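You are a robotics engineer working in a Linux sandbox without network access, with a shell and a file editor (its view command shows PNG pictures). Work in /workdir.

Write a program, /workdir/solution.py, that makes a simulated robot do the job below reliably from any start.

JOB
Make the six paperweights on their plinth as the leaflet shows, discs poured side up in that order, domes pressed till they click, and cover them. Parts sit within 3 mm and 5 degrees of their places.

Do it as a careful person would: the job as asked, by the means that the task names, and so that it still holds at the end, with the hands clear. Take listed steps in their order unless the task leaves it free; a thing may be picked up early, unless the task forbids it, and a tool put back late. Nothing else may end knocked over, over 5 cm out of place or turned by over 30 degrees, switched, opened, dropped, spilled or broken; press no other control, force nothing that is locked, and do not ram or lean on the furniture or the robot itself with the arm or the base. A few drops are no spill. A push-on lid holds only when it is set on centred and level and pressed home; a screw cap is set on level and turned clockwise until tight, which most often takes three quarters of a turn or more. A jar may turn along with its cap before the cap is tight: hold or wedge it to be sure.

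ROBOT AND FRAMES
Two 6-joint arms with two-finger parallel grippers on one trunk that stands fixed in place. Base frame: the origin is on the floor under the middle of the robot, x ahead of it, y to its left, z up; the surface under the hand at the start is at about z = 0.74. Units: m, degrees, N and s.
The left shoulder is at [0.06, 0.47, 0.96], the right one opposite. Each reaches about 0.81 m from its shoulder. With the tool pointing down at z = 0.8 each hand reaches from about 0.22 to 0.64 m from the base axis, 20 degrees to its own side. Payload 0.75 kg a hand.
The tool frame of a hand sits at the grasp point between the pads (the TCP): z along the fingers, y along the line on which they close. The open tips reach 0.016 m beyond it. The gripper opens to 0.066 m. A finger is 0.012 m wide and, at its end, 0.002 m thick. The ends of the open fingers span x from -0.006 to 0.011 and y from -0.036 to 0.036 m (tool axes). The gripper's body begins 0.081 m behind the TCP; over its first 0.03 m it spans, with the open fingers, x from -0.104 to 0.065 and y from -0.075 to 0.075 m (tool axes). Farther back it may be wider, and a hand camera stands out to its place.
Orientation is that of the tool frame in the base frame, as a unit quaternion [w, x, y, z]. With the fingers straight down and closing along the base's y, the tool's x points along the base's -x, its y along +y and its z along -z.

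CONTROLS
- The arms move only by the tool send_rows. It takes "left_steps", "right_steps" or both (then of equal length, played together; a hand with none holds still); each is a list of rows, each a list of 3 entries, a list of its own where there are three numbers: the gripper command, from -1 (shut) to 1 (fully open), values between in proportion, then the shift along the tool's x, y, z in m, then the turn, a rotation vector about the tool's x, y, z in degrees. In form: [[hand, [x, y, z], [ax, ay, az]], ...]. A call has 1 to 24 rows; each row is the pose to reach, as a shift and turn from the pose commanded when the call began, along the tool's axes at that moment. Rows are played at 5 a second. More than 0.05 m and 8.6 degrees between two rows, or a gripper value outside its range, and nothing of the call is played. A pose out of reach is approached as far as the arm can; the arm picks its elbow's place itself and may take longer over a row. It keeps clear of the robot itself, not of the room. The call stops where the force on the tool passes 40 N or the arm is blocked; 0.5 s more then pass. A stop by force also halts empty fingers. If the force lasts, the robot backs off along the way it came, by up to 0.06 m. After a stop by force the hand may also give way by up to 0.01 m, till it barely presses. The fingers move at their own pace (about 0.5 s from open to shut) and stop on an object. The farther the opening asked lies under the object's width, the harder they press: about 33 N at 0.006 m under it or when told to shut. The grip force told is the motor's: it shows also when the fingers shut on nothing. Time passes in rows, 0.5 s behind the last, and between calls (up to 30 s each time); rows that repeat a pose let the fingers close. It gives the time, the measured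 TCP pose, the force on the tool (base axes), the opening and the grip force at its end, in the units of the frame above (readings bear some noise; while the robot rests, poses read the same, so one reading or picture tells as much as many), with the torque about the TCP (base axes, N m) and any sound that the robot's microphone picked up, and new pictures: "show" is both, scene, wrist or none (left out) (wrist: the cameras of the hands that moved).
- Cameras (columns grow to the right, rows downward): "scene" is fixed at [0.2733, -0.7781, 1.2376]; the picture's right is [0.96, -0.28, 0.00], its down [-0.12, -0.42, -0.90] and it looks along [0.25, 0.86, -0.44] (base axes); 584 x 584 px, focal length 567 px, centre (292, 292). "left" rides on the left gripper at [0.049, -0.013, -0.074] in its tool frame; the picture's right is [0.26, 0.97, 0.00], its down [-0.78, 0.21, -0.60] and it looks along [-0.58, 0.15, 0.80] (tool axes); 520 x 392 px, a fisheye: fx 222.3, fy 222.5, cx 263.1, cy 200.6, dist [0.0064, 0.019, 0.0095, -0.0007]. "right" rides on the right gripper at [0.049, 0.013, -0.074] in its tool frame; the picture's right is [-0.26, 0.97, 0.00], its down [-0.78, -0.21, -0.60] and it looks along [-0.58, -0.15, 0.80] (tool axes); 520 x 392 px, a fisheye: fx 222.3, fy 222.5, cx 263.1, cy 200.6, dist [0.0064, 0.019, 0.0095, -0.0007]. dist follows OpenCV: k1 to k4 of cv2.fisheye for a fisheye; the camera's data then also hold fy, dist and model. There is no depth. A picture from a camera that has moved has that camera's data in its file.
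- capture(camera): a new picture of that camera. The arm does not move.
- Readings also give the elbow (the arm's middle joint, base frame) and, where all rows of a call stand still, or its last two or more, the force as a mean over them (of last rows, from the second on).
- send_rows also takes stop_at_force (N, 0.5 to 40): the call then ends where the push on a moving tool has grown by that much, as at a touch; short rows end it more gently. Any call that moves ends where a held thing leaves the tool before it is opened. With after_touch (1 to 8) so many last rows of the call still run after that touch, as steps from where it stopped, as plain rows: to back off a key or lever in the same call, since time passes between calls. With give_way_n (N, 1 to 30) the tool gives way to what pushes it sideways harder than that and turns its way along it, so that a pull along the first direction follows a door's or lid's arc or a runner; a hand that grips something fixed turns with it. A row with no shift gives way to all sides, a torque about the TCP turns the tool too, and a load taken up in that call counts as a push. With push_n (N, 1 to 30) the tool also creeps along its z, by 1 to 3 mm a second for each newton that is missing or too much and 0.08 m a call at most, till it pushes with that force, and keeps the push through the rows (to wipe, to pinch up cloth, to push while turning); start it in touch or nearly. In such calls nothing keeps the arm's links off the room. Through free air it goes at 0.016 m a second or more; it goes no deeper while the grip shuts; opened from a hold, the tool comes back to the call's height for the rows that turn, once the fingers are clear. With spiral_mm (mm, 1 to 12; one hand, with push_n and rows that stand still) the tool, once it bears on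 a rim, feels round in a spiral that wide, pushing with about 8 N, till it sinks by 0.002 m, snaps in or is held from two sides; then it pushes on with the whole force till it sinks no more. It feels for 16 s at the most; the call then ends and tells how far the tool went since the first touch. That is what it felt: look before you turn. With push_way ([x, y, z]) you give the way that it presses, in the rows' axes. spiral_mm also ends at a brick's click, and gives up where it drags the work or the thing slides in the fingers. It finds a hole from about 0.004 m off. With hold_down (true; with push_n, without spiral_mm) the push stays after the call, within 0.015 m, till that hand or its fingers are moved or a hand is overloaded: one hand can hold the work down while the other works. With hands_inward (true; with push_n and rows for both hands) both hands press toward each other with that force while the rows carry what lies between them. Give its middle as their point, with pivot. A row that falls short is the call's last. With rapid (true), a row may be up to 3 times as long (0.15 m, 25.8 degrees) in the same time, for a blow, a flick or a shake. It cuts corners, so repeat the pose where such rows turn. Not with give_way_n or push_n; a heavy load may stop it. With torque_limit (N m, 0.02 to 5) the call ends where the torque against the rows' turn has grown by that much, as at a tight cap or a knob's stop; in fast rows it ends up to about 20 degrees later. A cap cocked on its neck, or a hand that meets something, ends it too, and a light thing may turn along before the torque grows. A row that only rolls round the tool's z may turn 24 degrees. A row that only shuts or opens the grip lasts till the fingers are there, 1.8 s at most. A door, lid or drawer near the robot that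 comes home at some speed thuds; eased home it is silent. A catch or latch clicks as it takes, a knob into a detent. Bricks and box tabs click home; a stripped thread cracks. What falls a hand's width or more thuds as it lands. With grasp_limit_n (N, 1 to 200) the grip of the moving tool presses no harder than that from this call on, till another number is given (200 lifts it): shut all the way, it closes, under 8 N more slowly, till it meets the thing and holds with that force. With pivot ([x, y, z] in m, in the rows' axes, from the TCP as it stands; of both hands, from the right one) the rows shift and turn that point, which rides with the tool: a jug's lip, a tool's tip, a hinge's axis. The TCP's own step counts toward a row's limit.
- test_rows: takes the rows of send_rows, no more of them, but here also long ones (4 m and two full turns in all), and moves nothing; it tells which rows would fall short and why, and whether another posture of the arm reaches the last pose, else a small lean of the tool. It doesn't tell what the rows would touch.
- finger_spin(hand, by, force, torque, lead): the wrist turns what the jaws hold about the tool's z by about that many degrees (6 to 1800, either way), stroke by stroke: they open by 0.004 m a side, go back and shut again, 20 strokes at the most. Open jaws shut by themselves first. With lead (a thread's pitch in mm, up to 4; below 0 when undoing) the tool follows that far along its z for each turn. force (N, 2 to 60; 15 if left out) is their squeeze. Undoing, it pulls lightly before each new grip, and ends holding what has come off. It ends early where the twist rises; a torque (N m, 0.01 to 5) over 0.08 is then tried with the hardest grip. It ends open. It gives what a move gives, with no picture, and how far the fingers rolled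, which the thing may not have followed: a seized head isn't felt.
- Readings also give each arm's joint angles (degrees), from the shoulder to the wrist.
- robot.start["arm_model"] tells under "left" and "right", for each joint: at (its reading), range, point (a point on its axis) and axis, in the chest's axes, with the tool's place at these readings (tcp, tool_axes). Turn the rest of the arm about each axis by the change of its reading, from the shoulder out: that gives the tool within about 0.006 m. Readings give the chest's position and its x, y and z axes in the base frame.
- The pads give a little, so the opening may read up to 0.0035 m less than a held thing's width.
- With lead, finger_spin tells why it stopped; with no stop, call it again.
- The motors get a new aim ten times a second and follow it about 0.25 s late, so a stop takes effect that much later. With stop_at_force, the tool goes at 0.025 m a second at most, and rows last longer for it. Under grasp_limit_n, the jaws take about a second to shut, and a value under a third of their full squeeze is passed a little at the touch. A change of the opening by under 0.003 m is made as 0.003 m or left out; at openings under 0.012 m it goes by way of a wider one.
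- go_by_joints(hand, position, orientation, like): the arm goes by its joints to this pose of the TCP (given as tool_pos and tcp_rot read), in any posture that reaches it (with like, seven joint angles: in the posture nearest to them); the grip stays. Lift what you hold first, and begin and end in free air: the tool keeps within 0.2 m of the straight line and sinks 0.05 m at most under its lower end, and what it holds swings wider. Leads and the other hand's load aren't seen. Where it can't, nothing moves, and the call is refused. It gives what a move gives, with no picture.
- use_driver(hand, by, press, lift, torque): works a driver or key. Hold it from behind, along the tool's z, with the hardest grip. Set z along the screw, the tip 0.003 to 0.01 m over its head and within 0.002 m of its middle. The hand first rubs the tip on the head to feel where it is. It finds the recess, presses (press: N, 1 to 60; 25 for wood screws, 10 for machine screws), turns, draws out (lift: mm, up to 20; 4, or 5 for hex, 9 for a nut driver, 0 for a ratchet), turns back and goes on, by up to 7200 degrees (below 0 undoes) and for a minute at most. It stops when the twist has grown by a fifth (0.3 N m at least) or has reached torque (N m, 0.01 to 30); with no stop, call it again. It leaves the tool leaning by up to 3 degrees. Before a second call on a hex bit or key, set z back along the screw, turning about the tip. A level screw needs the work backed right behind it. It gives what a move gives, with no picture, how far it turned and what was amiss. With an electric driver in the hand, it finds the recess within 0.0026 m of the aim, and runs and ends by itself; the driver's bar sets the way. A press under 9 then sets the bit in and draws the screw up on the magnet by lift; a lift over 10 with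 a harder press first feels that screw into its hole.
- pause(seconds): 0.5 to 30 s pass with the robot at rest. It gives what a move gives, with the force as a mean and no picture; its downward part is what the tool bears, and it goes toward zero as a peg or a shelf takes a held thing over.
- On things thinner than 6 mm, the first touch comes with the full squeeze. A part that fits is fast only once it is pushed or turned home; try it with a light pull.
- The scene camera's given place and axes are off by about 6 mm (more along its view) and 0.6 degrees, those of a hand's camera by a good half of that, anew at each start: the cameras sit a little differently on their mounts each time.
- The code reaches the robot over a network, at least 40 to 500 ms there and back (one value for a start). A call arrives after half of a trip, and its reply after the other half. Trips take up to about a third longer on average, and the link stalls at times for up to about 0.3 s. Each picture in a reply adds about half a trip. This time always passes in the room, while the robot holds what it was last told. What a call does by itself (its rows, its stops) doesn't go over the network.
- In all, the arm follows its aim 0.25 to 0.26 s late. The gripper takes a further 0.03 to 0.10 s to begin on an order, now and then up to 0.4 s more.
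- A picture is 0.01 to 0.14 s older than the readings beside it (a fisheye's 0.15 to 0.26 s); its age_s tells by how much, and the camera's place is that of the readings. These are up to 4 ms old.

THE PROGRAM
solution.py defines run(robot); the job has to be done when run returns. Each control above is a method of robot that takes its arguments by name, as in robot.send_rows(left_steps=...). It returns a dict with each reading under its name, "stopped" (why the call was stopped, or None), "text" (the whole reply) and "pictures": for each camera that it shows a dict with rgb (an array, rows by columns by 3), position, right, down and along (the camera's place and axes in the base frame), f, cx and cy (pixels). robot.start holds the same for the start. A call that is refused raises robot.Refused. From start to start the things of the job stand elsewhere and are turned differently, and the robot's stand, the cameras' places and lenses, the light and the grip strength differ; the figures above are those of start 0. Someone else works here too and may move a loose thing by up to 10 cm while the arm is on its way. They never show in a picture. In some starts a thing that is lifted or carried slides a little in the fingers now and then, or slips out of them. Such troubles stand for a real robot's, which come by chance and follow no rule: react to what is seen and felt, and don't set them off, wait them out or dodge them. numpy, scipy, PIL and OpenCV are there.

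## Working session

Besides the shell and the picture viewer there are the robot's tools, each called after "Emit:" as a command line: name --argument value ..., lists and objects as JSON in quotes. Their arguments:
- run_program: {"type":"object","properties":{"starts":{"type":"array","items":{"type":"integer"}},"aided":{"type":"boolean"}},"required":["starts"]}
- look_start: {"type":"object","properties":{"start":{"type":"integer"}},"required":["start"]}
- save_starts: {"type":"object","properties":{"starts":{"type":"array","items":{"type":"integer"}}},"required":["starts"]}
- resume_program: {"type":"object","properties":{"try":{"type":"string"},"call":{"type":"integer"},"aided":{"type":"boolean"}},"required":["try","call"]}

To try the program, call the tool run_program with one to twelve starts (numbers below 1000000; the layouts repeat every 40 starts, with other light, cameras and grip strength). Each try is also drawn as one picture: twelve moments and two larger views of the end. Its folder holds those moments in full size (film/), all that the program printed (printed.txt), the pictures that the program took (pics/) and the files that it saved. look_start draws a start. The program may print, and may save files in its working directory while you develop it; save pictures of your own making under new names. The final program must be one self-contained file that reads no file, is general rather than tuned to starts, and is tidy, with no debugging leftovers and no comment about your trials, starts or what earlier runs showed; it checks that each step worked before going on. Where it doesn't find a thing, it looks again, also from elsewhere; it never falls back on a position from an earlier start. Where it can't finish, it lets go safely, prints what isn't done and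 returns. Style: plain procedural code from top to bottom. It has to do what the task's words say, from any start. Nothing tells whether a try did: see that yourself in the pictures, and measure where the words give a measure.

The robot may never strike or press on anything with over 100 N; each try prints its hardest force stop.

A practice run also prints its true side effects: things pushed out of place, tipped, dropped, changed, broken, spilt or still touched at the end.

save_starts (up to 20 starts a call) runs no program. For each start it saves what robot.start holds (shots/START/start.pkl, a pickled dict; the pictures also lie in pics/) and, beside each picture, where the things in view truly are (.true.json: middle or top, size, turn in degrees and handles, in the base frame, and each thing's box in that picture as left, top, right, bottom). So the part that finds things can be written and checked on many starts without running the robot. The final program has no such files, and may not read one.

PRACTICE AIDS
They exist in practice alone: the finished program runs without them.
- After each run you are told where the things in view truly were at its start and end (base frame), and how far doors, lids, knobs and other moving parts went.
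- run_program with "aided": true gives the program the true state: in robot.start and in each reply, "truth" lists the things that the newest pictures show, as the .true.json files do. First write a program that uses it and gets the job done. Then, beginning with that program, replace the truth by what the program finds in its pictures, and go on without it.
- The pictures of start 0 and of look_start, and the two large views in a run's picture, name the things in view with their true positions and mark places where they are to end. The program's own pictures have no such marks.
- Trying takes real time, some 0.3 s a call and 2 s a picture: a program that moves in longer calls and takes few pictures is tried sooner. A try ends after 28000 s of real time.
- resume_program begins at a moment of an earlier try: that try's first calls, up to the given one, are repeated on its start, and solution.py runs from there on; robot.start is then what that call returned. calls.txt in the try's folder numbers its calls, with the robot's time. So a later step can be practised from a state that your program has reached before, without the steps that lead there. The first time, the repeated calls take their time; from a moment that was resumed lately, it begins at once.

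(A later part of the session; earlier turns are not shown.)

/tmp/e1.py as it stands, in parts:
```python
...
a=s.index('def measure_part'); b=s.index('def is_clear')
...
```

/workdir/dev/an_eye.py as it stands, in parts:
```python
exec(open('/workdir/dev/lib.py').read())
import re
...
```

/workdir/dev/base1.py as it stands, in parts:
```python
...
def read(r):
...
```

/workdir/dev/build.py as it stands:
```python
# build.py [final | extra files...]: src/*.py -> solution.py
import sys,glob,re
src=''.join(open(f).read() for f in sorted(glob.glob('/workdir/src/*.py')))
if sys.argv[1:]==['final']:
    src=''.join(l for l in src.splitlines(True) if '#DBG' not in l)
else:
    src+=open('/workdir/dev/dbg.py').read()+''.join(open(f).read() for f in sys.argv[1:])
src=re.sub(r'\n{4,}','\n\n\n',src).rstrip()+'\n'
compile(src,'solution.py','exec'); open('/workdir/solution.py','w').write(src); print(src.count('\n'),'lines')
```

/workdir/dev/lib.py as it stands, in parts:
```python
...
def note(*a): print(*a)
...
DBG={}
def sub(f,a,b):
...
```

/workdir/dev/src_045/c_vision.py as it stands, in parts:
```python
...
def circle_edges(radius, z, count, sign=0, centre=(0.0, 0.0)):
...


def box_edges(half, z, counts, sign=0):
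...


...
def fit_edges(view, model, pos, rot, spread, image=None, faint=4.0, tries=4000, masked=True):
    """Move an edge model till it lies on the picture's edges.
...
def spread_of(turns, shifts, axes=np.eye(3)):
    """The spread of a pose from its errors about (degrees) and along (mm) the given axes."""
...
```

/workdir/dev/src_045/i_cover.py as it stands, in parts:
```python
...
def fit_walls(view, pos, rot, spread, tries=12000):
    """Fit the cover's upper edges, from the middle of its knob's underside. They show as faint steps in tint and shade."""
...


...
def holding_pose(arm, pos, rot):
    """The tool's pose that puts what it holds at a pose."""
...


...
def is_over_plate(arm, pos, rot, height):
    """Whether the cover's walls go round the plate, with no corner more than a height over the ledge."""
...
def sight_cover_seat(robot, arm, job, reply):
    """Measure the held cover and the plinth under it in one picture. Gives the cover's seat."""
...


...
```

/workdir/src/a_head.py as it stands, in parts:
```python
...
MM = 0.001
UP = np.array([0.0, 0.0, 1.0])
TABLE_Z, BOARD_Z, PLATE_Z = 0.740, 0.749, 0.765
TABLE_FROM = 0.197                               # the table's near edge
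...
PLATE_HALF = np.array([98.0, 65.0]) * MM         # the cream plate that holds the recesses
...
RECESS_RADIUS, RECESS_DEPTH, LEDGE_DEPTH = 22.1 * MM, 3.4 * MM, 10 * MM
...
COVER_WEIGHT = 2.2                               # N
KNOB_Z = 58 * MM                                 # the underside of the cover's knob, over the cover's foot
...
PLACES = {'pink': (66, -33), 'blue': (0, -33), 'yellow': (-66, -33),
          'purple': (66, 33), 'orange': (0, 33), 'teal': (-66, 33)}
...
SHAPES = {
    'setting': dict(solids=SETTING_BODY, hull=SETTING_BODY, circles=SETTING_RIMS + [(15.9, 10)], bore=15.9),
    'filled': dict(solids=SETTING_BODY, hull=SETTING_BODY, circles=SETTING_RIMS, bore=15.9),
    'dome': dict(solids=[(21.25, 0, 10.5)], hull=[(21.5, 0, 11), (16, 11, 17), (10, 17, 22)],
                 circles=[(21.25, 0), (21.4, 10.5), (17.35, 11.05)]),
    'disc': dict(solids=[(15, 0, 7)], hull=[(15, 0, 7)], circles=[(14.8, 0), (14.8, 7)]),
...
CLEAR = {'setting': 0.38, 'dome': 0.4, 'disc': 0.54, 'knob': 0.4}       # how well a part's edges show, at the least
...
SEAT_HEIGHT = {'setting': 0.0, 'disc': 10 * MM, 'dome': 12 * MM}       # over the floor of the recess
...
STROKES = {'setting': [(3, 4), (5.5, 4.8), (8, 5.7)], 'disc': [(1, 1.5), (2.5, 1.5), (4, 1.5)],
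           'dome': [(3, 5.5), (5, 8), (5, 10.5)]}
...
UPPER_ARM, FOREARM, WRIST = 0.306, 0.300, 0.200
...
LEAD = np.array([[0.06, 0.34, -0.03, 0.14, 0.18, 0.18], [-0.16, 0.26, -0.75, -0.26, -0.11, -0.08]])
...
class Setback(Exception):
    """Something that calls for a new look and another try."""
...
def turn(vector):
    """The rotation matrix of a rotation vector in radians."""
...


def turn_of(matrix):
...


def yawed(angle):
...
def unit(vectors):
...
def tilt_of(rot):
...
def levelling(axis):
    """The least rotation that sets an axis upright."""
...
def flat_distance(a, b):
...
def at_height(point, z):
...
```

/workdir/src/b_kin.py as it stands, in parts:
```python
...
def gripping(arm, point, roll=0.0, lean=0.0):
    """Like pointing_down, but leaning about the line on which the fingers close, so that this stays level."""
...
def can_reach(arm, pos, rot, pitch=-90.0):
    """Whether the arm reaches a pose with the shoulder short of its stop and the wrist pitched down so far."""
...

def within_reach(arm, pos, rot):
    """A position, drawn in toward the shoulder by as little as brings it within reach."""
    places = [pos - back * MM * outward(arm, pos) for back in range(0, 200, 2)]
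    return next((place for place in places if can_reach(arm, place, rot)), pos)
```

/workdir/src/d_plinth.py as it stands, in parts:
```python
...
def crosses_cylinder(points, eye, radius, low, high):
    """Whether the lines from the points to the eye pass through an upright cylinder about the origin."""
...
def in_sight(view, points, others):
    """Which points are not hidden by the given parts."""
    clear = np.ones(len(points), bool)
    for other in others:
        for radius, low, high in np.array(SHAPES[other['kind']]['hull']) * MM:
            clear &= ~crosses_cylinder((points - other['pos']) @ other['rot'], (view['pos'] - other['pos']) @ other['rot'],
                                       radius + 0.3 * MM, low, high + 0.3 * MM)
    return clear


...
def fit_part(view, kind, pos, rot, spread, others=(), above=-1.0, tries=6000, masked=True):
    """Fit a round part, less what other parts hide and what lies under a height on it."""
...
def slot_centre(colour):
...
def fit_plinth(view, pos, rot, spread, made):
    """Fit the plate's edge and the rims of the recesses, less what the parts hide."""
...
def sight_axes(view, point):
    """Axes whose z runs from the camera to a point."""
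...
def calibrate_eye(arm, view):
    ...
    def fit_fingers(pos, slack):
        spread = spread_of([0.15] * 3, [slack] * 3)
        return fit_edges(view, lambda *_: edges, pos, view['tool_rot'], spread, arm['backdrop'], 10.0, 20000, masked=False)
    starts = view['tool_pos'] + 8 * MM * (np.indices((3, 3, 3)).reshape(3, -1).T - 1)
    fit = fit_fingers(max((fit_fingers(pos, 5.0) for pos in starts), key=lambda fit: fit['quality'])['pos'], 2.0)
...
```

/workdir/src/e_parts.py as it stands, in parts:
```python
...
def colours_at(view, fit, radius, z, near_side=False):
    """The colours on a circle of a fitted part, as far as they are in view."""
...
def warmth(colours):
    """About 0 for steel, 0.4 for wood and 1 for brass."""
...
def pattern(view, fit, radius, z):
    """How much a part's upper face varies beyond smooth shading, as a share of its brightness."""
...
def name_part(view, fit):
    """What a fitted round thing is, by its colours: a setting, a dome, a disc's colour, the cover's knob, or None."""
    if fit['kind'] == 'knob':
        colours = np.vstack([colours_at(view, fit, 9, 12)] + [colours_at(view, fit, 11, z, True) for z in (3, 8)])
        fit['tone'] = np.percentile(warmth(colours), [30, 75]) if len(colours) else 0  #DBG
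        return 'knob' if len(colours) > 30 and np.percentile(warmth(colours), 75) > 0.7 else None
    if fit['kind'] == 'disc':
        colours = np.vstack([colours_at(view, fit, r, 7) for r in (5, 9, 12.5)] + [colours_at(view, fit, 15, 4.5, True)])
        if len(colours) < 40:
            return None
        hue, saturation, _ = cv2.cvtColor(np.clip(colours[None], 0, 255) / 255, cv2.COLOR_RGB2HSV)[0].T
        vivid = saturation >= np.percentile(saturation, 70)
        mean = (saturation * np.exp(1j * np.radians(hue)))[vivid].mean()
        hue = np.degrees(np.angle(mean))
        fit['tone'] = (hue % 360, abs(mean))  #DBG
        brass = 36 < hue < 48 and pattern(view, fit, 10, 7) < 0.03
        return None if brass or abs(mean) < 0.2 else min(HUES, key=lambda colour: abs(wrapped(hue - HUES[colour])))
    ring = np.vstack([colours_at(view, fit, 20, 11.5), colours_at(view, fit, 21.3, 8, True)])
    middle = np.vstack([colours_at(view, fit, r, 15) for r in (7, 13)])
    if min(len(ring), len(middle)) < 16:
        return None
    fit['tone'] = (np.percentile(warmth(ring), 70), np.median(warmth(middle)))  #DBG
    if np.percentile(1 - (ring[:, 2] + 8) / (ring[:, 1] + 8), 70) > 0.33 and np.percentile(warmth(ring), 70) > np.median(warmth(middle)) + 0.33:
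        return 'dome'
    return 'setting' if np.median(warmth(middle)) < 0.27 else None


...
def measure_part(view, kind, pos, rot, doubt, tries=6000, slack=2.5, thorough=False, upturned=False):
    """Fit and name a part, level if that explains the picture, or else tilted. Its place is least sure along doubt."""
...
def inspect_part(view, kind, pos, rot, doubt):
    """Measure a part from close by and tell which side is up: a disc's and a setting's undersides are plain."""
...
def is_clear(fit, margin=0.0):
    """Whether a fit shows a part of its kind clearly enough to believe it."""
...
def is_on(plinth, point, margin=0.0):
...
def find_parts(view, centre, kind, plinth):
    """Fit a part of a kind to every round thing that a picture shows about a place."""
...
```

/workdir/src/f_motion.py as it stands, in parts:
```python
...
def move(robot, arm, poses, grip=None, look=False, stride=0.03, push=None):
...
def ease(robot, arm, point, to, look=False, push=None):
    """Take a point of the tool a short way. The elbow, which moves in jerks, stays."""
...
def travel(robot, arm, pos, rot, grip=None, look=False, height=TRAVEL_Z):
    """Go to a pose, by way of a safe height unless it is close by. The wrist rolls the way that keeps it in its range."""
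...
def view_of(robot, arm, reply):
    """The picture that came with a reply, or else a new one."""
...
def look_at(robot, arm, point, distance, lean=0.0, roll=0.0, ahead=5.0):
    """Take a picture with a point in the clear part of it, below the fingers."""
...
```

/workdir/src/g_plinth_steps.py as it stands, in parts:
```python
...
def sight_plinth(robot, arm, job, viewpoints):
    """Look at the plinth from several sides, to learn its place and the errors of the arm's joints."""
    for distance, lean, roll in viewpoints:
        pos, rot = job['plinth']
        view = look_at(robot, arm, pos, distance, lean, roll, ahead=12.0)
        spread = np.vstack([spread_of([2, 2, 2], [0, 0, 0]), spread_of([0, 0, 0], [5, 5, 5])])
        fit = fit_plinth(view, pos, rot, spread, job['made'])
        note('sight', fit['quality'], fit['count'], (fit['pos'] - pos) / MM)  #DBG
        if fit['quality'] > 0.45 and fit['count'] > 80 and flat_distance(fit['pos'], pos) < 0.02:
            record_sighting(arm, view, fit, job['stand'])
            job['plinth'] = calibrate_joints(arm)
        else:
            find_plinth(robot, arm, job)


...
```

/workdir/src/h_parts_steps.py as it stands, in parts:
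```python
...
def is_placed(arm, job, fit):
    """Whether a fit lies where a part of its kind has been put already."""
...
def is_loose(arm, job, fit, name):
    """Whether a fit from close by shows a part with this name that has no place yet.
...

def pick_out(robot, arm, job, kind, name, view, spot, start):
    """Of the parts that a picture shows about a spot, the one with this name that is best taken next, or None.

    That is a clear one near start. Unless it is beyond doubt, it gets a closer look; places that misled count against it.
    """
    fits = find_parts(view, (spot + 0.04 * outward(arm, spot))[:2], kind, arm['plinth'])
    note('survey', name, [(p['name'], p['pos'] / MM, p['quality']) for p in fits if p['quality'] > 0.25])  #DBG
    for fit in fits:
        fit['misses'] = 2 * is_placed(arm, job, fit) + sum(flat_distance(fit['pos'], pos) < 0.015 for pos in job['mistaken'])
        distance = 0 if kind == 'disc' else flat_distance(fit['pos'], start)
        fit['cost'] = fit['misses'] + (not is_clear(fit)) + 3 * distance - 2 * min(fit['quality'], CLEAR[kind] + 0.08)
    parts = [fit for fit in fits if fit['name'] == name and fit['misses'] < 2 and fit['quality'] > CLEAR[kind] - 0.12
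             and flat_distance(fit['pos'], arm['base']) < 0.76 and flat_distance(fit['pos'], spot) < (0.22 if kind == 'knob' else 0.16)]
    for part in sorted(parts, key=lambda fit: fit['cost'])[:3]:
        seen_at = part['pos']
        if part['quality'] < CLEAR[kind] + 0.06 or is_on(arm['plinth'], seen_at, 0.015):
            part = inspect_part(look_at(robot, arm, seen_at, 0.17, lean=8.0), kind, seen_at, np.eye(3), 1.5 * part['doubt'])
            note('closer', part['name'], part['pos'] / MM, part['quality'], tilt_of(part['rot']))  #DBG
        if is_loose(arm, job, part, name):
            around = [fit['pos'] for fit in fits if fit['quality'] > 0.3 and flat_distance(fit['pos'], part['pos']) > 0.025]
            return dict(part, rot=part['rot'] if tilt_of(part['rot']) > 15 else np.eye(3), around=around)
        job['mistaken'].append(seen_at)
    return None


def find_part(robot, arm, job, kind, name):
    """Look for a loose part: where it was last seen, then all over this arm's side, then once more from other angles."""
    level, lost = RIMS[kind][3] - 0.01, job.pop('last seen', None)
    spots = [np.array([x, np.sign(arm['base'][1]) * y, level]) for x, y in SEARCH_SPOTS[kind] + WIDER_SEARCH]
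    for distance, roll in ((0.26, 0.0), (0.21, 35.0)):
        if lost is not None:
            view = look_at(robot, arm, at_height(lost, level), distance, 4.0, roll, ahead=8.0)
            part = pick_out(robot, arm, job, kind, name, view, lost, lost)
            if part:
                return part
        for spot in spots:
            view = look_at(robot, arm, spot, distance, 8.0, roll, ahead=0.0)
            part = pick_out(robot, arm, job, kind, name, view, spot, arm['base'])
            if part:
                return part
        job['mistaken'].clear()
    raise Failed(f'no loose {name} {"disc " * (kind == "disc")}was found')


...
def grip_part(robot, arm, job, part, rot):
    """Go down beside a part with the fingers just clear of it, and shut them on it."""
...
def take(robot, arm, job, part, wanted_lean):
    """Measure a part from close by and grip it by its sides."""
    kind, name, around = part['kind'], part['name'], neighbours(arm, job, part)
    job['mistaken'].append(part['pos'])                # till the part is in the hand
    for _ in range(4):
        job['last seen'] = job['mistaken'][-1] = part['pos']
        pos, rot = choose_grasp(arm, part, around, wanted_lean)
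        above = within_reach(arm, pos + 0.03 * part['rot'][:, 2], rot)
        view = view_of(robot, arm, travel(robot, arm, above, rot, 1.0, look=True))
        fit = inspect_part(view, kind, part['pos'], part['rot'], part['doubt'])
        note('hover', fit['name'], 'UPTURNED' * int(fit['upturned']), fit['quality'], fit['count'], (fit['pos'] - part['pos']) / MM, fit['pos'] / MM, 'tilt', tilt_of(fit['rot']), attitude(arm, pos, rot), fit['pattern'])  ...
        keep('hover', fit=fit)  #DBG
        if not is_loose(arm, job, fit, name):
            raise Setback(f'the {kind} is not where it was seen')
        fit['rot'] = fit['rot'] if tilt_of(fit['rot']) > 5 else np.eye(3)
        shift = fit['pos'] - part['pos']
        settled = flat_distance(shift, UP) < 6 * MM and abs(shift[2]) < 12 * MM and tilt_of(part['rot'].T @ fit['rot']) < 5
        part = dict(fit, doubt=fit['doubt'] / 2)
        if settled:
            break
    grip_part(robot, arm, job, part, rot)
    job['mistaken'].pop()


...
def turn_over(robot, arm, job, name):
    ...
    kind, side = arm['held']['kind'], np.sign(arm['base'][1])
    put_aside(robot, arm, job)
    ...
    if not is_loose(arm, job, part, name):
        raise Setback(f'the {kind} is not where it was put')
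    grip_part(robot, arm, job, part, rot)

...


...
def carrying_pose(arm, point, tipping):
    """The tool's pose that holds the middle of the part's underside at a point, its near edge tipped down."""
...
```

```bash
cd /workdir; sed -i "s/np.percentile(warmth(colours), 75) > 0.7 /np.percentile(warmth(colours), 75) > 0.62 /" src/e_parts.py; grep -E "^c34[1-8] " runs/050_start59/log.txt | cut -c1-150; for s in 81 82 83 85 92; do grep -v miss runs/050_start$s/log.txt | grep -B7 "needs another grip" | cut -c1-170 | head -9; done
```

```text
c341 v111    miss [0.00 -0.36 1.47 -0.11 -0.45 0.38] [-4.28 0.33 -3.98]
c341 v112 hover dome  0.699 111 [1.23 -0.02 2.11] [638.5 383.2 751.3] tilt 0.728 (-2.97e-15 2.0) (0.0499 0.0534 0.699 0.465)
c342 v112    miss [0.05 0.32 -0.51 -0.06 0.45 -0.07] [-0.14 -0.30 -0.73]
c343 v112    miss [0.01 0.04 0.30 0.08 -0.43 -0.03] [-0.10 -0.40 -1.92]
c344 v112    miss [-0.01 -0.22 -0.23 0.07 0.60 -0.14] [-0.23 -0.10 3.40]
c345 v112    miss [0.01 -0.06 0.52 -0.00 -0.49 0.01] [-0.62 -0.09 -2.00]
c346 v112    miss [-0.11 -0.46 0.00 -0.07 -0.07 -0.17] [1.73 1.41 4.80]
c347 v112    miss [-0.06 -0.33 -0.10 -0.02 -0.37 0.10] [2.87 0.67 4.10]
c348 v112    miss [-0.02 -0.24 0.47 -0.01 -0.31 -0.28] [-0.47 0.16 0.06]
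c348 v112 SETBACK the fingers do not get down beside the dome
c348 v112 ===== dome teal
c131 v45 placed True setting orange setting (0.563 171 [0.99 0.64 0.05] 8.54e-07) (0.586 170 [0.96 0.83 -0.03] 1.5)
c131 v45    foot 0.568 171 [0.72 -1.06 0.00]
c131 v45 ===== setting teal
c132 v46 survey setting ((dome [587.9 363.7 749.0] 0.46) (dome [512.5 291.7 758.0] 0.579) (dome [492.3 382.1 752.3] 0.475) (dome [586.7 291.6 749.0] 0.424) (dome [658.5 3
c133 v47 survey setting ((dome [588.6 362.7 756.6] 0.539) (dome [660.2 361.2 753.5] 0.455) (dome [587.2 290.0 760.4] 0.588) (dome [660.0 290.3 750.3] 0.462) (setting [688
c134 v48 hover setting  0.413 185 [2.39 1.27 1.11] [690.5 149.0 750.2] tilt 0.724 (3.09e-15 38.0) (0.0519 0.0747 0.413 0.479)
c138 v48 shut [1.37 0.65 0.43] 40.9 plan [8.61 -0.66 21.2]
c138 v48 SETBACK the setting needs another grip
c118 v43    foot 0.556 169 [0.43 -0.80 0.00]
c118 v43 ===== setting teal
c119 v44 survey setting ((dome [634.6 360.1 740.8] 0.418) (dome [514.5 350.7 753.0] 0.477) (setting [392.4 68.4 760.1] 0.545) (dome [525.3 427.1 737.3] 0.373) (setting [5
c120 v45 closer setting [404.6 97.2 735.8] 0.205 18.6
c121 v46 survey setting ((dome [630.3 357.7 747.9] 0.447) (dome [704.7 360.9 742.8] 0.442) (setting [735.2 207.4 746.2] 0.469) (setting [799.5 364.3 742.5] 0.281) (settin
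c122 v47 hover setting  0.359 183 [-0.43 -0.35 3.40] [734.7 207.0 749.6] tilt 0.48 (5.4e-16 44.0) (0.0556 0.101 0.359 0.444)
c126 v47 shut [-0.51 1.68 -0.06] 40.9 plan [11.7 -1.81 20.9]
c126 v47 SETBACK the setting needs another grip
c140 v47    foot 0.53 171 [0.96 -0.78 0.00]
c140 v47 ===== setting teal
c141 v48 survey setting ((dome [622.1 386.5 741.8] 0.455) (dome [515.2 322.6 746.4] 0.458) (dome [519.0 408.5 742.0] 0.416) (setting [613.0 309.5 744.6] 0.343) (dome [683
c142 v49 closer None [347.2 120.9 744.3] 0.243 20.9
c143 v50 survey setting ((dome [695.0 315.5 744.8] 0.451) (dome [621.4 386.0 746.1] 0.476) (dome [621.7 313.3 752.1] 0.522) (dome [693.7 387.8 744.3] 0.46) (setting [698.
c144 v51 hover setting  0.388 185 [0.35 -0.62 2.78] [698.7 170.2 746.9] tilt 0.891 (-1.5e-14 38.0) (0.0325 0.0708 0.388 0.432)
c149 v51 shut [-1.12 -0.05 -0.44] 40.9 plan [11.3 0.06 22.0]
c149 v51 SETBACK the setting needs another grip
c103 v39 placed True setting orange setting (0.557 171 [1.05 -0.31 -0.33] 1.91e-06) (0.559 172 [0.87 -0.51 -0.43] 1.2)
c103 v39    foot 0.545 171 [-1.12 0.21 0.00]
c103 v39 ===== setting teal
c104 v40 survey setting ((dome [449.4 352.1 752.9] 0.453) (dome [594.7 356.7 745.3] 0.463) (dome [520.9 354.5 749.5] 0.435) (setting [622.0 184.7 747.6] 0.439) (dome [485
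c105 v41 survey setting ((dome [593.4 353.9 755.2] 0.523) (setting [621.8 185.1 750.5] 0.527) (setting [757.4 180.2 747.4] 0.278) (setting [767.6 232.6 753.0] 0.356) (set
c106 v42 hover setting  0.526 189 [1.64 -1.44 -2.16] [623.4 183.7 748.4] tilt 0.427 (7.94e-15 14.0) (0.0176 0.0741 0.526 0.529)
c110 v42 shut [0.86 0.49 0.41] 40.6 plan [4.56 -0.53 22.3]
c110 v42 SETBACK the setting needs another grip
c91 v33 placed True setting purple setting (0.562 172 [-0.57 0.30 -0.25] 1.21e-06) (0.568 170 [-0.85 0.76 0.19] 1.5)
c91 v33    foot 0.556 172 [-0.59 0.38 0.00]
c91 v33 ===== setting orange
c92 v34 survey setting ((dome [500.8 399.7 744.1] 0.381) (dome [649.9 405.1 741.1] 0.425) (dome [563.2 412.7 739.1] 0.388) (setting [667.1 219.5 747.6] 0.339) (setting [3
c93 v35 survey setting ((setting [672.3 219.2 746.6] 0.494) (setting [646.4 329.9 741.3] 0.339) (dome [646.8 403.4 736.1] 0.393) (dome [566.7 406.1 746.5] 0.353) (setting
c94 v36 hover setting  0.456 185 [0.87 -0.09 2.44] [673.1 219.1 749.1] tilt 23.2 (-36.8 24.0) (0.0516 0.161 0.456 0.385)
c97 v36 shut [0.51 -0.41 0.78] 40.8 plan [9.43 0.64 20.9]
c97 v36 SETBACK the setting needs another grip
--
```

```bash
cd /workdir; cat > dev/lint.py <<'EOF'
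import ast,re,sys
s=open('/workdir/solution.py').read(); t=ast.parse(s)
for n in t.body:
    names=[n.name] if isinstance(n,(ast.FunctionDef,ast.ClassDef)) else [x.id for tg in getattr(n,'targets',[]) for x in ast.walk(tg) if isinstance(x,ast.Name)]
    for x in names:
        if len(re.findall(r'\b'+x+r'\b',s))<2: print('unused',x)
top={n.name for n in t.body if isinstance(n,(ast.FunctionDef,ast.ClassDef))}|{x.id for n in t.body for tg in getattr(n,'targets',[]) for x in ast.walk(tg) if isinstance(x,ast.Name)}
import builtins
for f in t.body:
    if isinstance(f,ast.FunctionDef):
        st={x.id for x in ast.walk(f) if isinstance(x,ast.Name) and isinstance(x.ctx,ast.Store)}|{a.arg for x in ast.walk(f) if isinstance(x,ast.arguments) for a in x.args+([x.vararg] if x.vararg else [])+([x.kwarg] if x.kwarg else [])}|{x.name for x in ast.walk(f) if isinstance(x,(ast.ExceptHandler,ast.FunctionDef)) and x.name and x is not f}
        ld={x.id for x in ast.walk(f) if isinstance(x,ast.Name) and isinstance(x.ctx,ast.Load)}
        for x in st-ld-{'_'}: print('unused local',f.name,x)
        for x in st&top: print('shadows',f.name,x)
        for x in ld-st-top-set(dir(builtins))-{'np','cv2','ndimage','least_squares','Rotation'}: print('UNDEFINED',f.name,x)
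W=int(sys.argv[1]) if sys.argv[1:] else 125
L=[(i+1,len(l)) for i,l in enumerate(s.split('\n')) if len(l)>W]; print(len(L),'long',L)
EOF
python3 dev/build.py final; python3 dev/lint.py 120
```

```text
1649 lines
unused BOARD_Z
shadows can_reach outward
44 long [(63, 122), (172, 122), (228, 124), (267, 123), (326, 128), (449, 123), (489, 132), (495, 137), (545, 122), (562, 123), (631, 121), (644, 144), (670, 134), (686, 126), (703, 126), (748, 130), (764, 122), (860, 122), (866, 129), (976, 127), (1059, 122), (1063, 125), (1067, 136), (1071, 124), (1073, 124), (1080, 121), (1106, 123), (1118, 121), (1149, 122), (1169, 123), (1195, 121), (1208, 122), (1214, 122), (1277, 121), (1301, 121), (1308, 127), (1335, 122), (1447, 123), (1459, 125), (1504, 124), (1537, 128), (1539, 129), (1553, 124), (1567, 122)]
```

```bash
cd /workdir; grep -n '.\{121,\}' src/*.py | grep -v '#DBG' | sed 's/^src\///'
```

```text
a_head.py:63:TIP_HEIGHT = {'setting': 6 * MM, 'dome': 3.5 * MM, 'disc': 4.3 * MM, 'knob': -MM}   # of the fingertips over its underside
b_kin.py:9:               errors=np.zeros(6), lead=LEAD.copy(), load=np.zeros(6), grip=1.0, held=None, clicked=False, anchored=False,
b_kin.py:65:    arm['joints'] = joints + np.linalg.lstsq(np.vstack([jacobian, np.eye(6)]) / noise[:, None], miss / noise, rcond=None)[0]
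b_kin.py:104:    shoulder = np.arccos(wrist[2] / span) - np.arccos((UPPER_ARM ** 2 + span ** 2 - FOREARM ** 2) / (2 * UPPER_ARM * span))
c_vision.py:45:        rings = [circle_edges((r + 2) * MM, z * MM, 24)[:, :3] for r, *heights in SHAPES[held['kind']]['hull'] for z in heights]
d_plinth.py:19:            clear &= ~crosses_cylinder((points - other['pos']) @ other['rot'], (view['pos'] - other['pos']) @ other['rot'],
d_plinth.py:59:    return [dict(kind=kind, colour=colour, pos=pos + rot @ (slot_centre(colour) + (SEAT_HEIGHT[kind] - RECESS_DEPTH) * UP), rot=rot)
d_plinth.py:65:    edges = np.vstack([box_edges(PLATE_HALF, 0, (56, 38), 1)] + [circle_edges(RECESS_RADIUS, 0, 36, -1, slot_centre(c)) for c in PLACES])
d_plinth.py:115:            spread = np.vstack([spread_of([4, 4, 4], [0, 0, 0]), spread_of([0, 0, 0], [5, 5, 16], sight_axes(view, pos))])
d_plinth.py:133:        return fit_edges(view, lambda *_: edges, pos, view['tool_rot'], spread, arm['backdrop'], 10.0, 20000, masked=False)
e_parts.py:39:        colours = np.vstack([colours_at(view, fit, r, 7) for r in (5, 9, 12.5)] + [colours_at(view, fit, 15, 4.5, True)])
e_parts.py:54:    if np.percentile(1 - (ring[:, 2] + 8) / (ring[:, 1] + 8), 70) > 0.33 and np.percentile(warmth(ring), 70) > np.median(warmth(middle)) + 0.33:
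e_parts.py:80:        fits.append(fit_part(view, level['kind'], level['pos'] + rim * (UP - rot[:, 2]), rot, np.vstack([tilts, place]), tries=12000))
e_parts.py:96:    level, *tilted = [fit_part(view, shape, pos, axes, np.vstack([spread_of([tilt, tilt, 0], [0, 0, 0]), place]), tries=count)
e_parts.py:115:        return other if other['quality'] > max(fit['quality'] + 0.1, 0.58) and pattern(view, other, 17, 11.7) < 0.035 else fit
f_motion.py:21:        rows = [[arm['grip'], (rot.T @ (to - pos)).tolist(), np.degrees(turn_of(rot.T @ axes)).tolist()] for to, axes, _ in poses]
f_motion.py:38:    """Command the arm's aim outright. Rows count from the commanded pose, which is not known at first or after a stop."""
f_motion.py:142:    """Go to a pose, by way of a safe height unless it is close by. The wrist rolls the way that keeps it in its range."""
f_motion.py:148:    first, last = within_reach(arm, at_height(now, max(z, now[2])), axes), within_reach(arm, at_height(pos, max(z, pos[2])), rot)
g_plinth_steps.py:70:    view = view_of(robot, arm, travel(robot, arm, within_reach(arm, tcp + UP * 0.03, axes), axes, 1.0, look=True, height=0.86))
h_parts_steps.py:24:    That is a clear one near start. Unless it is beyond doubt, it gets a closer look; places that misled count against it.
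h_parts_steps.py:29:        fit['misses'] = 2 * is_placed(arm, job, fit) + sum(flat_distance(fit['pos'], pos) < 0.015 for pos in job['mistaken'])
h_parts_steps.py:33:             and flat_distance(fit['pos'], arm['base']) < 0.76 and flat_distance(fit['pos'], spot) < (0.22 if kind == 'knob' else 0.16)]
h_parts_steps.py:37:            part = inspect_part(look_at(robot, arm, seen_at, 0.17, lean=8.0), kind, seen_at, np.eye(3), 1.5 * part['doubt'])
h_parts_steps.py:40:            around = [fit['pos'] for fit in fits if fit['quality'] > 0.3 and flat_distance(fit['pos'], part['pos']) > 0.025]
h_parts_steps.py:47:    """Look for a loose part: where it was last seen, then all over this arm's side, then once more from other angles."""
h_parts_steps.py:73:    """The tool's pose for taking a part: clear of its neighbours, near a wanted lean and, if the arm can, square to it."""
h_parts_steps.py:85:                    options.append((abs(lean - wanted_lean) + 0.06 * abs(roll) + 3 * crowding + 1.5 * banking, pos, rot))
h_parts_steps.py:117:    place, axis = np.array([part['pos'] - now, part['rot'][:, 2]]) @ axes * [1, 0, 1]      # the pads centre and square it
h_parts_steps.py:139:        settled = flat_distance(shift, UP) < 6 * MM and abs(shift[2]) < 12 * MM and tilt_of(part['rot'].T @ fit['rot']) < 5
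h_parts_steps.py:165:    lean = min((lean for lean in range(-10, 30) if can_reach(arm, spot + 0.02 * UP, gripping(arm, spot, 0, lean), 17.0)),
h_parts_steps.py:178:    """Turn the held part right side up: take it anew leaning far back, and roll it onto the table leaning far forward."""
h_parts_steps.py:184:    part = dict(measure_part(view, kind, part['pos'], np.eye(3), 1.5 * MM * UP, 30000, 5.0, upturned=True), rot=np.eye(3))
h_parts_steps.py:256:    rot = turn(np.radians(tipping) * np.cross(outward(arm, point), UP)) @ levelling(rot @ arm['held']['rot'][:, 2]) @ rot
h_parts_steps.py:280:        reply = travel(robot, arm, *carrying_pose(arm, seat - 3 * MM * way + (mouth + 22 * MM) * UP, tipping), look=True)
h_parts_steps.py:288:        ease(robot, arm, arm['held']['pos'], at_height(start, seat[2] + mouth - min(3, STROKES[kind][0][1]) * MM), push=0 * UP)
h_parts_steps.py:316:    free = fit_part(view, kind, seat + 3 * MM * UP, rot, spread_of([7, 7, 0], [3, 3, 3]), others, above * MM, tries=24000)
i_cover.py:6:    """Fit the cover's upper edges, from the middle of its knob's underside. They show as faint steps in tint and shade."""
i_cover.py:18:        fits = [fit_walls(view, knob['pos'], yawed(yaw), spread_of([tilt, tilt, 4], [0.5, 0.5, 0.5]), tries) for yaw in yaws]
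i_cover.py:71:    return is_over_plate(arm, cover['pos'], (level if level['quality'] > cover['walls'] - 0.04 else cover)['rot'], 3.5 * MM)
i_cover.py:104:    lifted, tool = holding_pose(arm, at_height(pos, high if flat_distance(pos, seat) < 0.3 else min(high, pos[2] + 0.018)), rot)
i_cover.py:106:    sight_cover_seat(robot, arm, job, move(robot, arm, [holding_pose(arm, at_height(seat, high), axes)], look=True, stride=0.02))
i_cover.py:121:            reply = move(robot, arm, [holding_pose(arm, seat + (LEDGE_DEPTH + 8 * MM) * UP, axes)], look=True, stride=0.008)
i_cover.py:136:                ease(robot, arm, foot, seat - KNOB_Z * axes[:, 2] - 2 * MM * UP - 0.7 * MM * way, push=-COVER_WEIGHT * UP)
```

```bash
cd /workdir; cat > /tmp/e8.py <<'EOF'
exec(open('/workdir/dev/lib.py').read())
sub('a_head',"TABLE_Z, BOARD_Z, PLATE_Z = 0.740, 0.749, 0.765","TABLE_Z, PLATE_Z = 0.740, 0.765")
sub('a_head',"TIP_HEIGHT = {'setting': 6 * MM, 'dome': 3.5 * MM, 'disc': 4.3 * MM, 'knob': -MM}   # of the fingertips over its underside\n",
 "# How high the fingertips stand over the underside of what they grip.\nTIP_HEIGHT = {'setting': 6 * MM, 'dome': 3.5 * MM, 'disc': 4.3 * MM, 'knob': -MM}\n")
sub('b_kin',"""               errors=np.zeros(6), lead=LEAD.copy(), load=np.zeros(6), grip=1.0, held=None, clicked=False, anchored=False,
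               sightings=[])""","""               errors=np.zeros(6), lead=LEAD.copy(), load=np.zeros(6), sightings=[],
               grip=1.0, held=None, clicked=False, anchored=False)""")
sub('b_kin',"""    arm['joints'] = joints + np.linalg.lstsq(np.vstack([jacobian, np.eye(6)]) / noise[:, None], miss / noise, rcond=None)[0]
""","""    effects = np.vstack([jacobian, np.eye(6)])
    arm['joints'] = joints + np.linalg.lstsq(effects / noise[:, None], miss / noise, rcond=None)[0]
""")
sub('b_kin',"""    shoulder = np.arccos(wrist[2] / span) - np.arccos((UPPER_ARM ** 2 + span ** 2 - FOREARM ** 2) / (2 * UPPER_ARM * span))
    outward = unit(at_height(wrist, 0))
    forearm = unit(wrist - UPPER_ARM * (np.sin(shoulder) * outward + np.cos(shoulder) * UP))
    under = np.cross(np.cross(UP, outward), forearm)
""","""    bend = np.arccos((UPPER_ARM ** 2 + span ** 2 - FOREARM ** 2) / (2 * UPPER_ARM * span))
    shoulder, ahead = np.arccos(wrist[2] / span) - bend, unit(at_height(wrist, 0))
    forearm = unit(wrist - UPPER_ARM * (np.sin(shoulder) * ahead + np.cos(shoulder) * UP))
    under = np.cross(np.cross(UP, ahead), forearm)
""")
sub('b_kin',"50)\n\n\n\ndef within_reach","50)\n\n\ndef within_reach")
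sub('c_vision',"""        rings = [circle_edges((r + 2) * MM, z * MM, 24)[:, :3] for r, *heights in SHAPES[held['kind']]['hull'] for z in heights]
""","""        rings = [circle_edges((radius + 2) * MM, z * MM, 24)[:, :3]
                 for radius, *heights in SHAPES[held['kind']]['hull'] for z in heights]
""")
sub('d_plinth',"""        for radius, low, high in np.array(SHAPES[other['kind']]['hull']) * MM:
            clear &= ~crosses_cylinder((points - other['pos']) @ other['rot'], (view['pos'] - other['pos']) @ other['rot'],
                                       radius + 0.3 * MM, low, high + 0.3 * MM)
""","""        local, eye = (points - other['pos']) @ other['rot'], (view['pos'] - other['pos']) @ other['rot']
        for radius, low, high in np.array(SHAPES[other['kind']]['hull']) * MM:
            clear &= ~crosses_cylinder(local, eye, radius + 0.3 * MM, low, high + 0.3 * MM)
""")
sub('d_plinth',"""    return [dict(kind=kind, colour=colour, pos=pos + rot @ (slot_centre(colour) + (SEAT_HEIGHT[kind] - RECESS_DEPTH) * UP), rot=rot)
""","""    return [dict(kind=kind, colour=colour, rot=rot,
                 pos=pos + rot @ (slot_centre(colour) + (SEAT_HEIGHT[kind] - RECESS_DEPTH) * UP))
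""")
sub('d_plinth',"""    edges = np.vstack([box_edges(PLATE_HALF, 0, (56, 38), 1)] + [circle_edges(RECESS_RADIUS, 0, 36, -1, slot_centre(c)) for c in PLACES])
""","""    rims = [circle_edges(RECESS_RADIUS, 0, 36, -1, slot_centre(colour)) for colour in PLACES]
    edges = np.vstack([box_edges(PLATE_HALF, 0, (56, 38), 1)] + rims)
""")
sub('d_plinth',"""            spread = np.vstack([spread_of([4, 4, 4], [0, 0, 0]), spread_of([0, 0, 0], [5, 5, 16], sight_axes(view, pos))])
""","""            spread = spread_of([4, 4, 4], [5, 5, 16], sight_axes(view, pos))
""")
sub('g_plinth',"""        spread = np.vstack([spread_of([2, 2, 2], [0, 0, 0]), spread_of([0, 0, 0], [5, 5, 5])])
        fit = fit_plinth(view, pos, rot, spread, job['made'])
""","""        fit = fit_plinth(view, pos, rot, spread_of([2, 2, 2], [5, 5, 5]), job['made'])
""")
sub('d_plinth',"""        spread = spread_of([0.15] * 3, [slack] * 3)
        return fit_edges(view, lambda *_: edges, pos, view['tool_rot'], spread, arm['backdrop'], 10.0, 20000, masked=False)
""","""        return fit_edges(view, lambda *_: edges, pos, view['tool_rot'], spread_of([0.15] * 3, [slack] * 3),
                         arm['backdrop'], faint=10.0, tries=20000, masked=False)
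""")
sub('e_parts',"""        colours = np.vstack([colours_at(view, fit, r, 7) for r in (5, 9, 12.5)] + [colours_at(view, fit, 15, 4.5, True)])
""","""        top = [colours_at(view, fit, radius, 7) for radius in (5, 9, 12.5)]
        colours = np.vstack(top + [colours_at(view, fit, 15, 4.5, True)])
""")
sub('e_parts',"""    if np.percentile(1 - (ring[:, 2] + 8) / (ring[:, 1] + 8), 70) > 0.33 and np.percentile(warmth(ring), 70) > np.median(warmth(middle)) + 0.33:
""","""    yellowness = np.percentile(1 - (ring[:, 2] + 8) / (ring[:, 1] + 8), 70)
    if yellowness > 0.33 and np.percentile(warmth(ring), 70) > np.median(warmth(middle)) + 0.33:
""")
sub('e_parts',"""        fits.append(fit_part(view, level['kind'], level['pos'] + rim * (UP - rot[:, 2]), rot, np.vstack([tilts, place]), tries=12000))
""","""        pos = level['pos'] + rim * (UP - rot[:, 2])
        fits.append(fit_part(view, level['kind'], pos, rot, np.vstack([tilts, place]), tries=12000))
""")
sub('e_parts',"""    level, *tilted = [fit_part(view, shape, pos, axes, np.vstack([spread_of([tilt, tilt, 0], [0, 0, 0]), place]), tries=count)
                      for axes, tilt, count in ((np.eye(3), 1, tries), (rot, 12, 2 * tries))]
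""","""    level = fit_part(view, shape, pos, np.eye(3), np.vstack([spread_of([1, 1, 0], [0, 0, 0]), place]), tries=tries)
    tilted = [fit_part(view, shape, pos, rot, np.vstack([spread_of([12, 12, 0], [0, 0, 0]), place]), tries=2 * tries)]
""")
sub('e_parts',"""        return other if other['quality'] > max(fit['quality'] + 0.1, 0.58) and pattern(view, other, 17, 11.7) < 0.035 else fit
""","""        plain = pattern(view, other, 17, 11.7) < 0.035
        return other if plain and other['quality'] > max(fit['quality'] + 0.1, 0.58) else fit
""")
sub('f_motion',"""        rows = [[arm['grip'], (rot.T @ (to - pos)).tolist(), np.degrees(turn_of(rot.T @ axes)).tolist()] for to, axes, _ in poses]
""","""        rows = [[arm['grip'], (rot.T @ (to - pos)).tolist(), np.degrees(turn_of(rot.T @ axes)).tolist()]
                for to, axes, _ in poses]
""")
sub('f_motion',"Rows count from the commanded pose, which is not known at first or after a stop.","Rows count from the commanded pose, which is unknown at first or after a stop.")
sub('f_motion',"Go to a pose, by way of a safe height unless it is close by. The wrist rolls the way that keeps it in its range.","Go to a pose, by way of a safe height unless it is close by. The wrist rolls the way that keeps it in range.")
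sub('f_motion',"""    first, last = within_reach(arm, at_height(now, max(z, now[2])), axes), within_reach(arm, at_height(pos, max(z, pos[2])), rot)
""","""    first = within_reach(arm, at_height(now, max(z, now[2])), axes)
    last = within_reach(arm, at_height(pos, max(z, pos[2])), rot)
""")
sub('g_plinth',"""    view = view_of(robot, arm, travel(robot, arm, within_reach(arm, tcp + UP * 0.03, axes), axes, 1.0, look=True, height=0.86))
""","""    above = within_reach(arm, tcp + UP * 0.03, axes)
    view = view_of(robot, arm, travel(robot, arm, above, axes, 1.0, look=True, height=0.86))
""")
s=open('/workdir/src/h_parts_steps.py').read()
a=s.index('def pick_out'); b=s.index('def find_part')
s=s[:a]+'''def pick_out(robot, arm, job, kind, name, view, spot, start):
    """Of the parts that a picture shows about a spot, the one with this name that is best taken next, or None.

    That is a clear one near start. A faint one gets a closer look; places that misled before count against it.
    """
    fits = find_parts(view, (spot + 0.04 * outward(arm, spot))[:2], kind, arm['plinth'])
    note('survey', name, [(p['name'], p['pos'] / MM, p['quality']) for p in fits if p['quality'] > 0.25])  #DBG
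    options = []
    for fit in fits:
        pos, quality = fit['pos'], min(fit['quality'], CLEAR[kind] + 0.08)
        misses = 2 * is_placed(arm, job, fit) + sum(flat_distance(pos, other) < 0.015 for other in job['mistaken'])
        near = flat_distance(pos, arm['base']) < 0.76 and flat_distance(pos, spot) < (0.22 if kind == 'knob' else 0.16)
        if fit['name'] == name and near and misses < 2 and quality > CLEAR[kind] - 0.12:
            distance = 0 if kind == 'disc' else flat_distance(pos, start)
            options.append((misses + (not is_clear(fit)) + 3 * distance - 2 * quality, fit))
    for _, part in sorted(options, key=lambda option: option[0])[:3]:
        seen_at = part['pos']
        if part['quality'] < CLEAR[kind] + 0.06 or is_on(arm['plinth'], seen_at, 0.015):
            view = look_at(robot, arm, seen_at, 0.17, lean=8.0)
            part = inspect_part(view, kind, seen_at, np.eye(3), 1.5 * part['doubt'])
            note('closer', part['name'], part['pos'] / MM, part['quality'], tilt_of(part['rot']))  #DBG
        if is_loose(arm, job, part, name):
            around = [fit['pos'] for fit in fits
                      if fit['quality'] > 0.3 and flat_distance(fit['pos'], part['pos']) > 0.025]
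            return dict(part, rot=part['rot'] if tilt_of(part['rot']) > 15 else np.eye(3), around=around)
        job['mistaken'].append(seen_at)
    return None


'''+s[b:]
open('/workdir/src/h_parts_steps.py','w').write(s)
sub('h_parts',"where it was last seen, then all over this arm's side, then once more from other angles.","where it was last seen, then all over this arm's side, then again from other angles.")
sub('h_parts',"The tool's pose for taking a part: clear of its neighbours, near a wanted lean and, if the arm can, square to it.","The tool's pose for taking a part: clear of its neighbours, near a wanted lean and, if it can be, square.")
sub('h_parts',"""                    options.append((abs(lean - wanted_lean) + 0.06 * abs(roll) + 3 * crowding + 1.5 * banking, pos, rot))
""","""                    cost = abs(lean - wanted_lean) + 0.06 * abs(roll) + 3 * crowding + 1.5 * banking
                    options.append((cost, pos, rot))
""")
sub('h_parts',"@ axes * [1, 0, 1]      # the pads centre and square it","@ axes * [1, 0, 1]    # the pads centre and square it")
sub('h_parts',"""        shift = fit['pos'] - part['pos']
        settled = flat_distance(shift, UP) < 6 * MM and abs(shift[2]) < 12 * MM and tilt_of(part['rot'].T @ fit['rot']) < 5
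        part = dict(fit, doubt=fit['doubt'] / 2)
        if settled:
            break
""","""        shift, tilt = fit['pos'] - part['pos'], tilt_of(part['rot'].T @ fit['rot'])
        part = dict(fit, doubt=fit['doubt'] / 2)
        if np.hypot(*shift[:2]) < 6 * MM and abs(shift[2]) < 12 * MM and tilt < 5:
            break
""")
sub('h_parts',"""    lean = min((lean for lean in range(-10, 30) if can_reach(arm, spot + 0.02 * UP, gripping(arm, spot, 0, lean), 17.0)),
               key=lambda lean: tilt_of(gripping(arm, spot, 0, lean) @ held['rot']))
    rot = gripping(arm, spot, 0, lean)
""","""    options = [gripping(arm, spot, 0, lean) for lean in range(-10, 30)]
    rot = min((rot for rot in options if can_reach(arm, spot + 0.02 * UP, rot, 17.0)),
              key=lambda rot: tilt_of(rot @ held['rot']))
""")
sub('h_parts',"Turn the held part right side up: take it anew leaning far back, and roll it onto the table leaning far forward.","Turn the held part right side up: take it anew leaning far back, and roll it onto the table leaning forward.")
sub('h_parts',"""    part = dict(measure_part(view, kind, part['pos'], np.eye(3), 1.5 * MM * UP, 30000, 5.0, upturned=True), rot=np.eye(3))
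""","""    part = measure_part(view, kind, part['pos'], np.eye(3), 1.5 * MM * UP, 30000, 5.0, upturned=True)
""")
sub('h_parts',"""        raise Setback(f'the {kind} is not where it was put')
    grip_part(robot, arm, job, part, rot)""","""        raise Setback(f'the {kind} is not where it was put')
    grip_part(robot, arm, job, dict(part, rot=np.eye(3)), rot)""")
sub('h_parts',"""    rot = turn(np.radians(tipping) * np.cross(outward(arm, point), UP)) @ levelling(rot @ arm['held']['rot'][:, 2]) @ rot
""","""    level = levelling(rot @ arm['held']['rot'][:, 2]) @ rot
    rot = turn(np.radians(tipping) * np.cross(outward(arm, point), UP)) @ level
""")
sub('h_parts',"""        reply = travel(robot, arm, *carrying_pose(arm, seat - 3 * MM * way + (mouth + 22 * MM) * UP, tipping), look=True)
""","""        above = carrying_pose(arm, seat - 3 * MM * way + (mouth + 22 * MM) * UP, tipping)
        reply = travel(robot, arm, *above, look=True)
""")
sub('h_parts',"""        ease(robot, arm, arm['held']['pos'], at_height(start, seat[2] + mouth - min(3, STROKES[kind][0][1]) * MM), push=0 * UP)
""","""        landed = at_height(start, seat[2] + mouth - min(3, STROKES[kind][0][1]) * MM)
        ease(robot, arm, arm['held']['pos'], landed, push=0 * UP)
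""")
sub('h_parts',"""spread_of([7, 7, 0], [3, 3, 3]), others, above * MM, tries=24000)""","""spread_of([7, 7, 0], [3, 3, 3]), others, above * MM, 24000)""")
sub('i_cover',"Fit the cover's upper edges, from the middle of its knob's underside. They show as faint steps in tint and shade.","Fit the cover's upper edges, faint steps in tint and shade. Its pose counts from under the knob.")
sub('i_cover',"""        fits = [fit_walls(view, knob['pos'], yawed(yaw), spread_of([tilt, tilt, 4], [0.5, 0.5, 0.5]), tries) for yaw in yaws]
""","""        spread = spread_of([tilt, tilt, 4], [0.5, 0.5, 0.5])
        fits = [fit_walls(view, knob['pos'], yawed(yaw), spread, tries) for yaw in yaws]
""")
sub('i_cover',"""    return is_over_plate(arm, cover['pos'], (level if level['quality'] > cover['walls'] - 0.04 else cover)['rot'], 3.5 * MM)
""","""    rot = level['rot'] if level['quality'] > cover['walls'] - 0.04 else cover['rot']
    return is_over_plate(arm, cover['pos'], rot, 3.5 * MM)
""")
sub('i_cover',"""    lifted, tool = holding_pose(arm, at_height(pos, high if flat_distance(pos, seat) < 0.3 else min(high, pos[2] + 0.018)), rot)
""","""    rise = high if flat_distance(pos, seat) < 0.3 else min(high, pos[2] + 0.018)
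    lifted, tool = holding_pose(arm, at_height(pos, rise), rot)
""")
sub('i_cover',"""    sight_cover_seat(robot, arm, job, move(robot, arm, [holding_pose(arm, at_height(seat, high), axes)], look=True, stride=0.02))
""","""    reply = move(robot, arm, [holding_pose(arm, at_height(seat, high), axes)], look=True, stride=0.02)
    sight_cover_seat(robot, arm, job, reply)
""")
sub('i_cover',"""            reply = move(robot, arm, [holding_pose(arm, seat + (LEDGE_DEPTH + 8 * MM) * UP, axes)], look=True, stride=0.008)
            seat, axes = sight_cover_seat(robot, arm, job, reply)
""","""            above = holding_pose(arm, seat + (LEDGE_DEPTH + 8 * MM) * UP, axes)
            seat, axes = sight_cover_seat(robot, arm, job, move(robot, arm, [above], look=True, stride=0.008))
""")
sub('i_cover',"""                ease(robot, arm, foot, seat - KNOB_Z * axes[:, 2] - 2 * MM * UP - 0.7 * MM * way, push=-COVER_WEIGHT * UP)
""","""                to = seat - KNOB_Z * axes[:, 2] - 2 * MM * UP - 0.7 * MM * way
                ease(robot, arm, foot, to, push=-COVER_WEIGHT * UP)
""")
EOF
python3 /tmp/e8.py; python3 dev/build.py final; python3 dev/lint.py 120; python3 dev/build.py; cp -r src dev/src_051
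```

```text
1672 lines
0 long []
1757 lines
```

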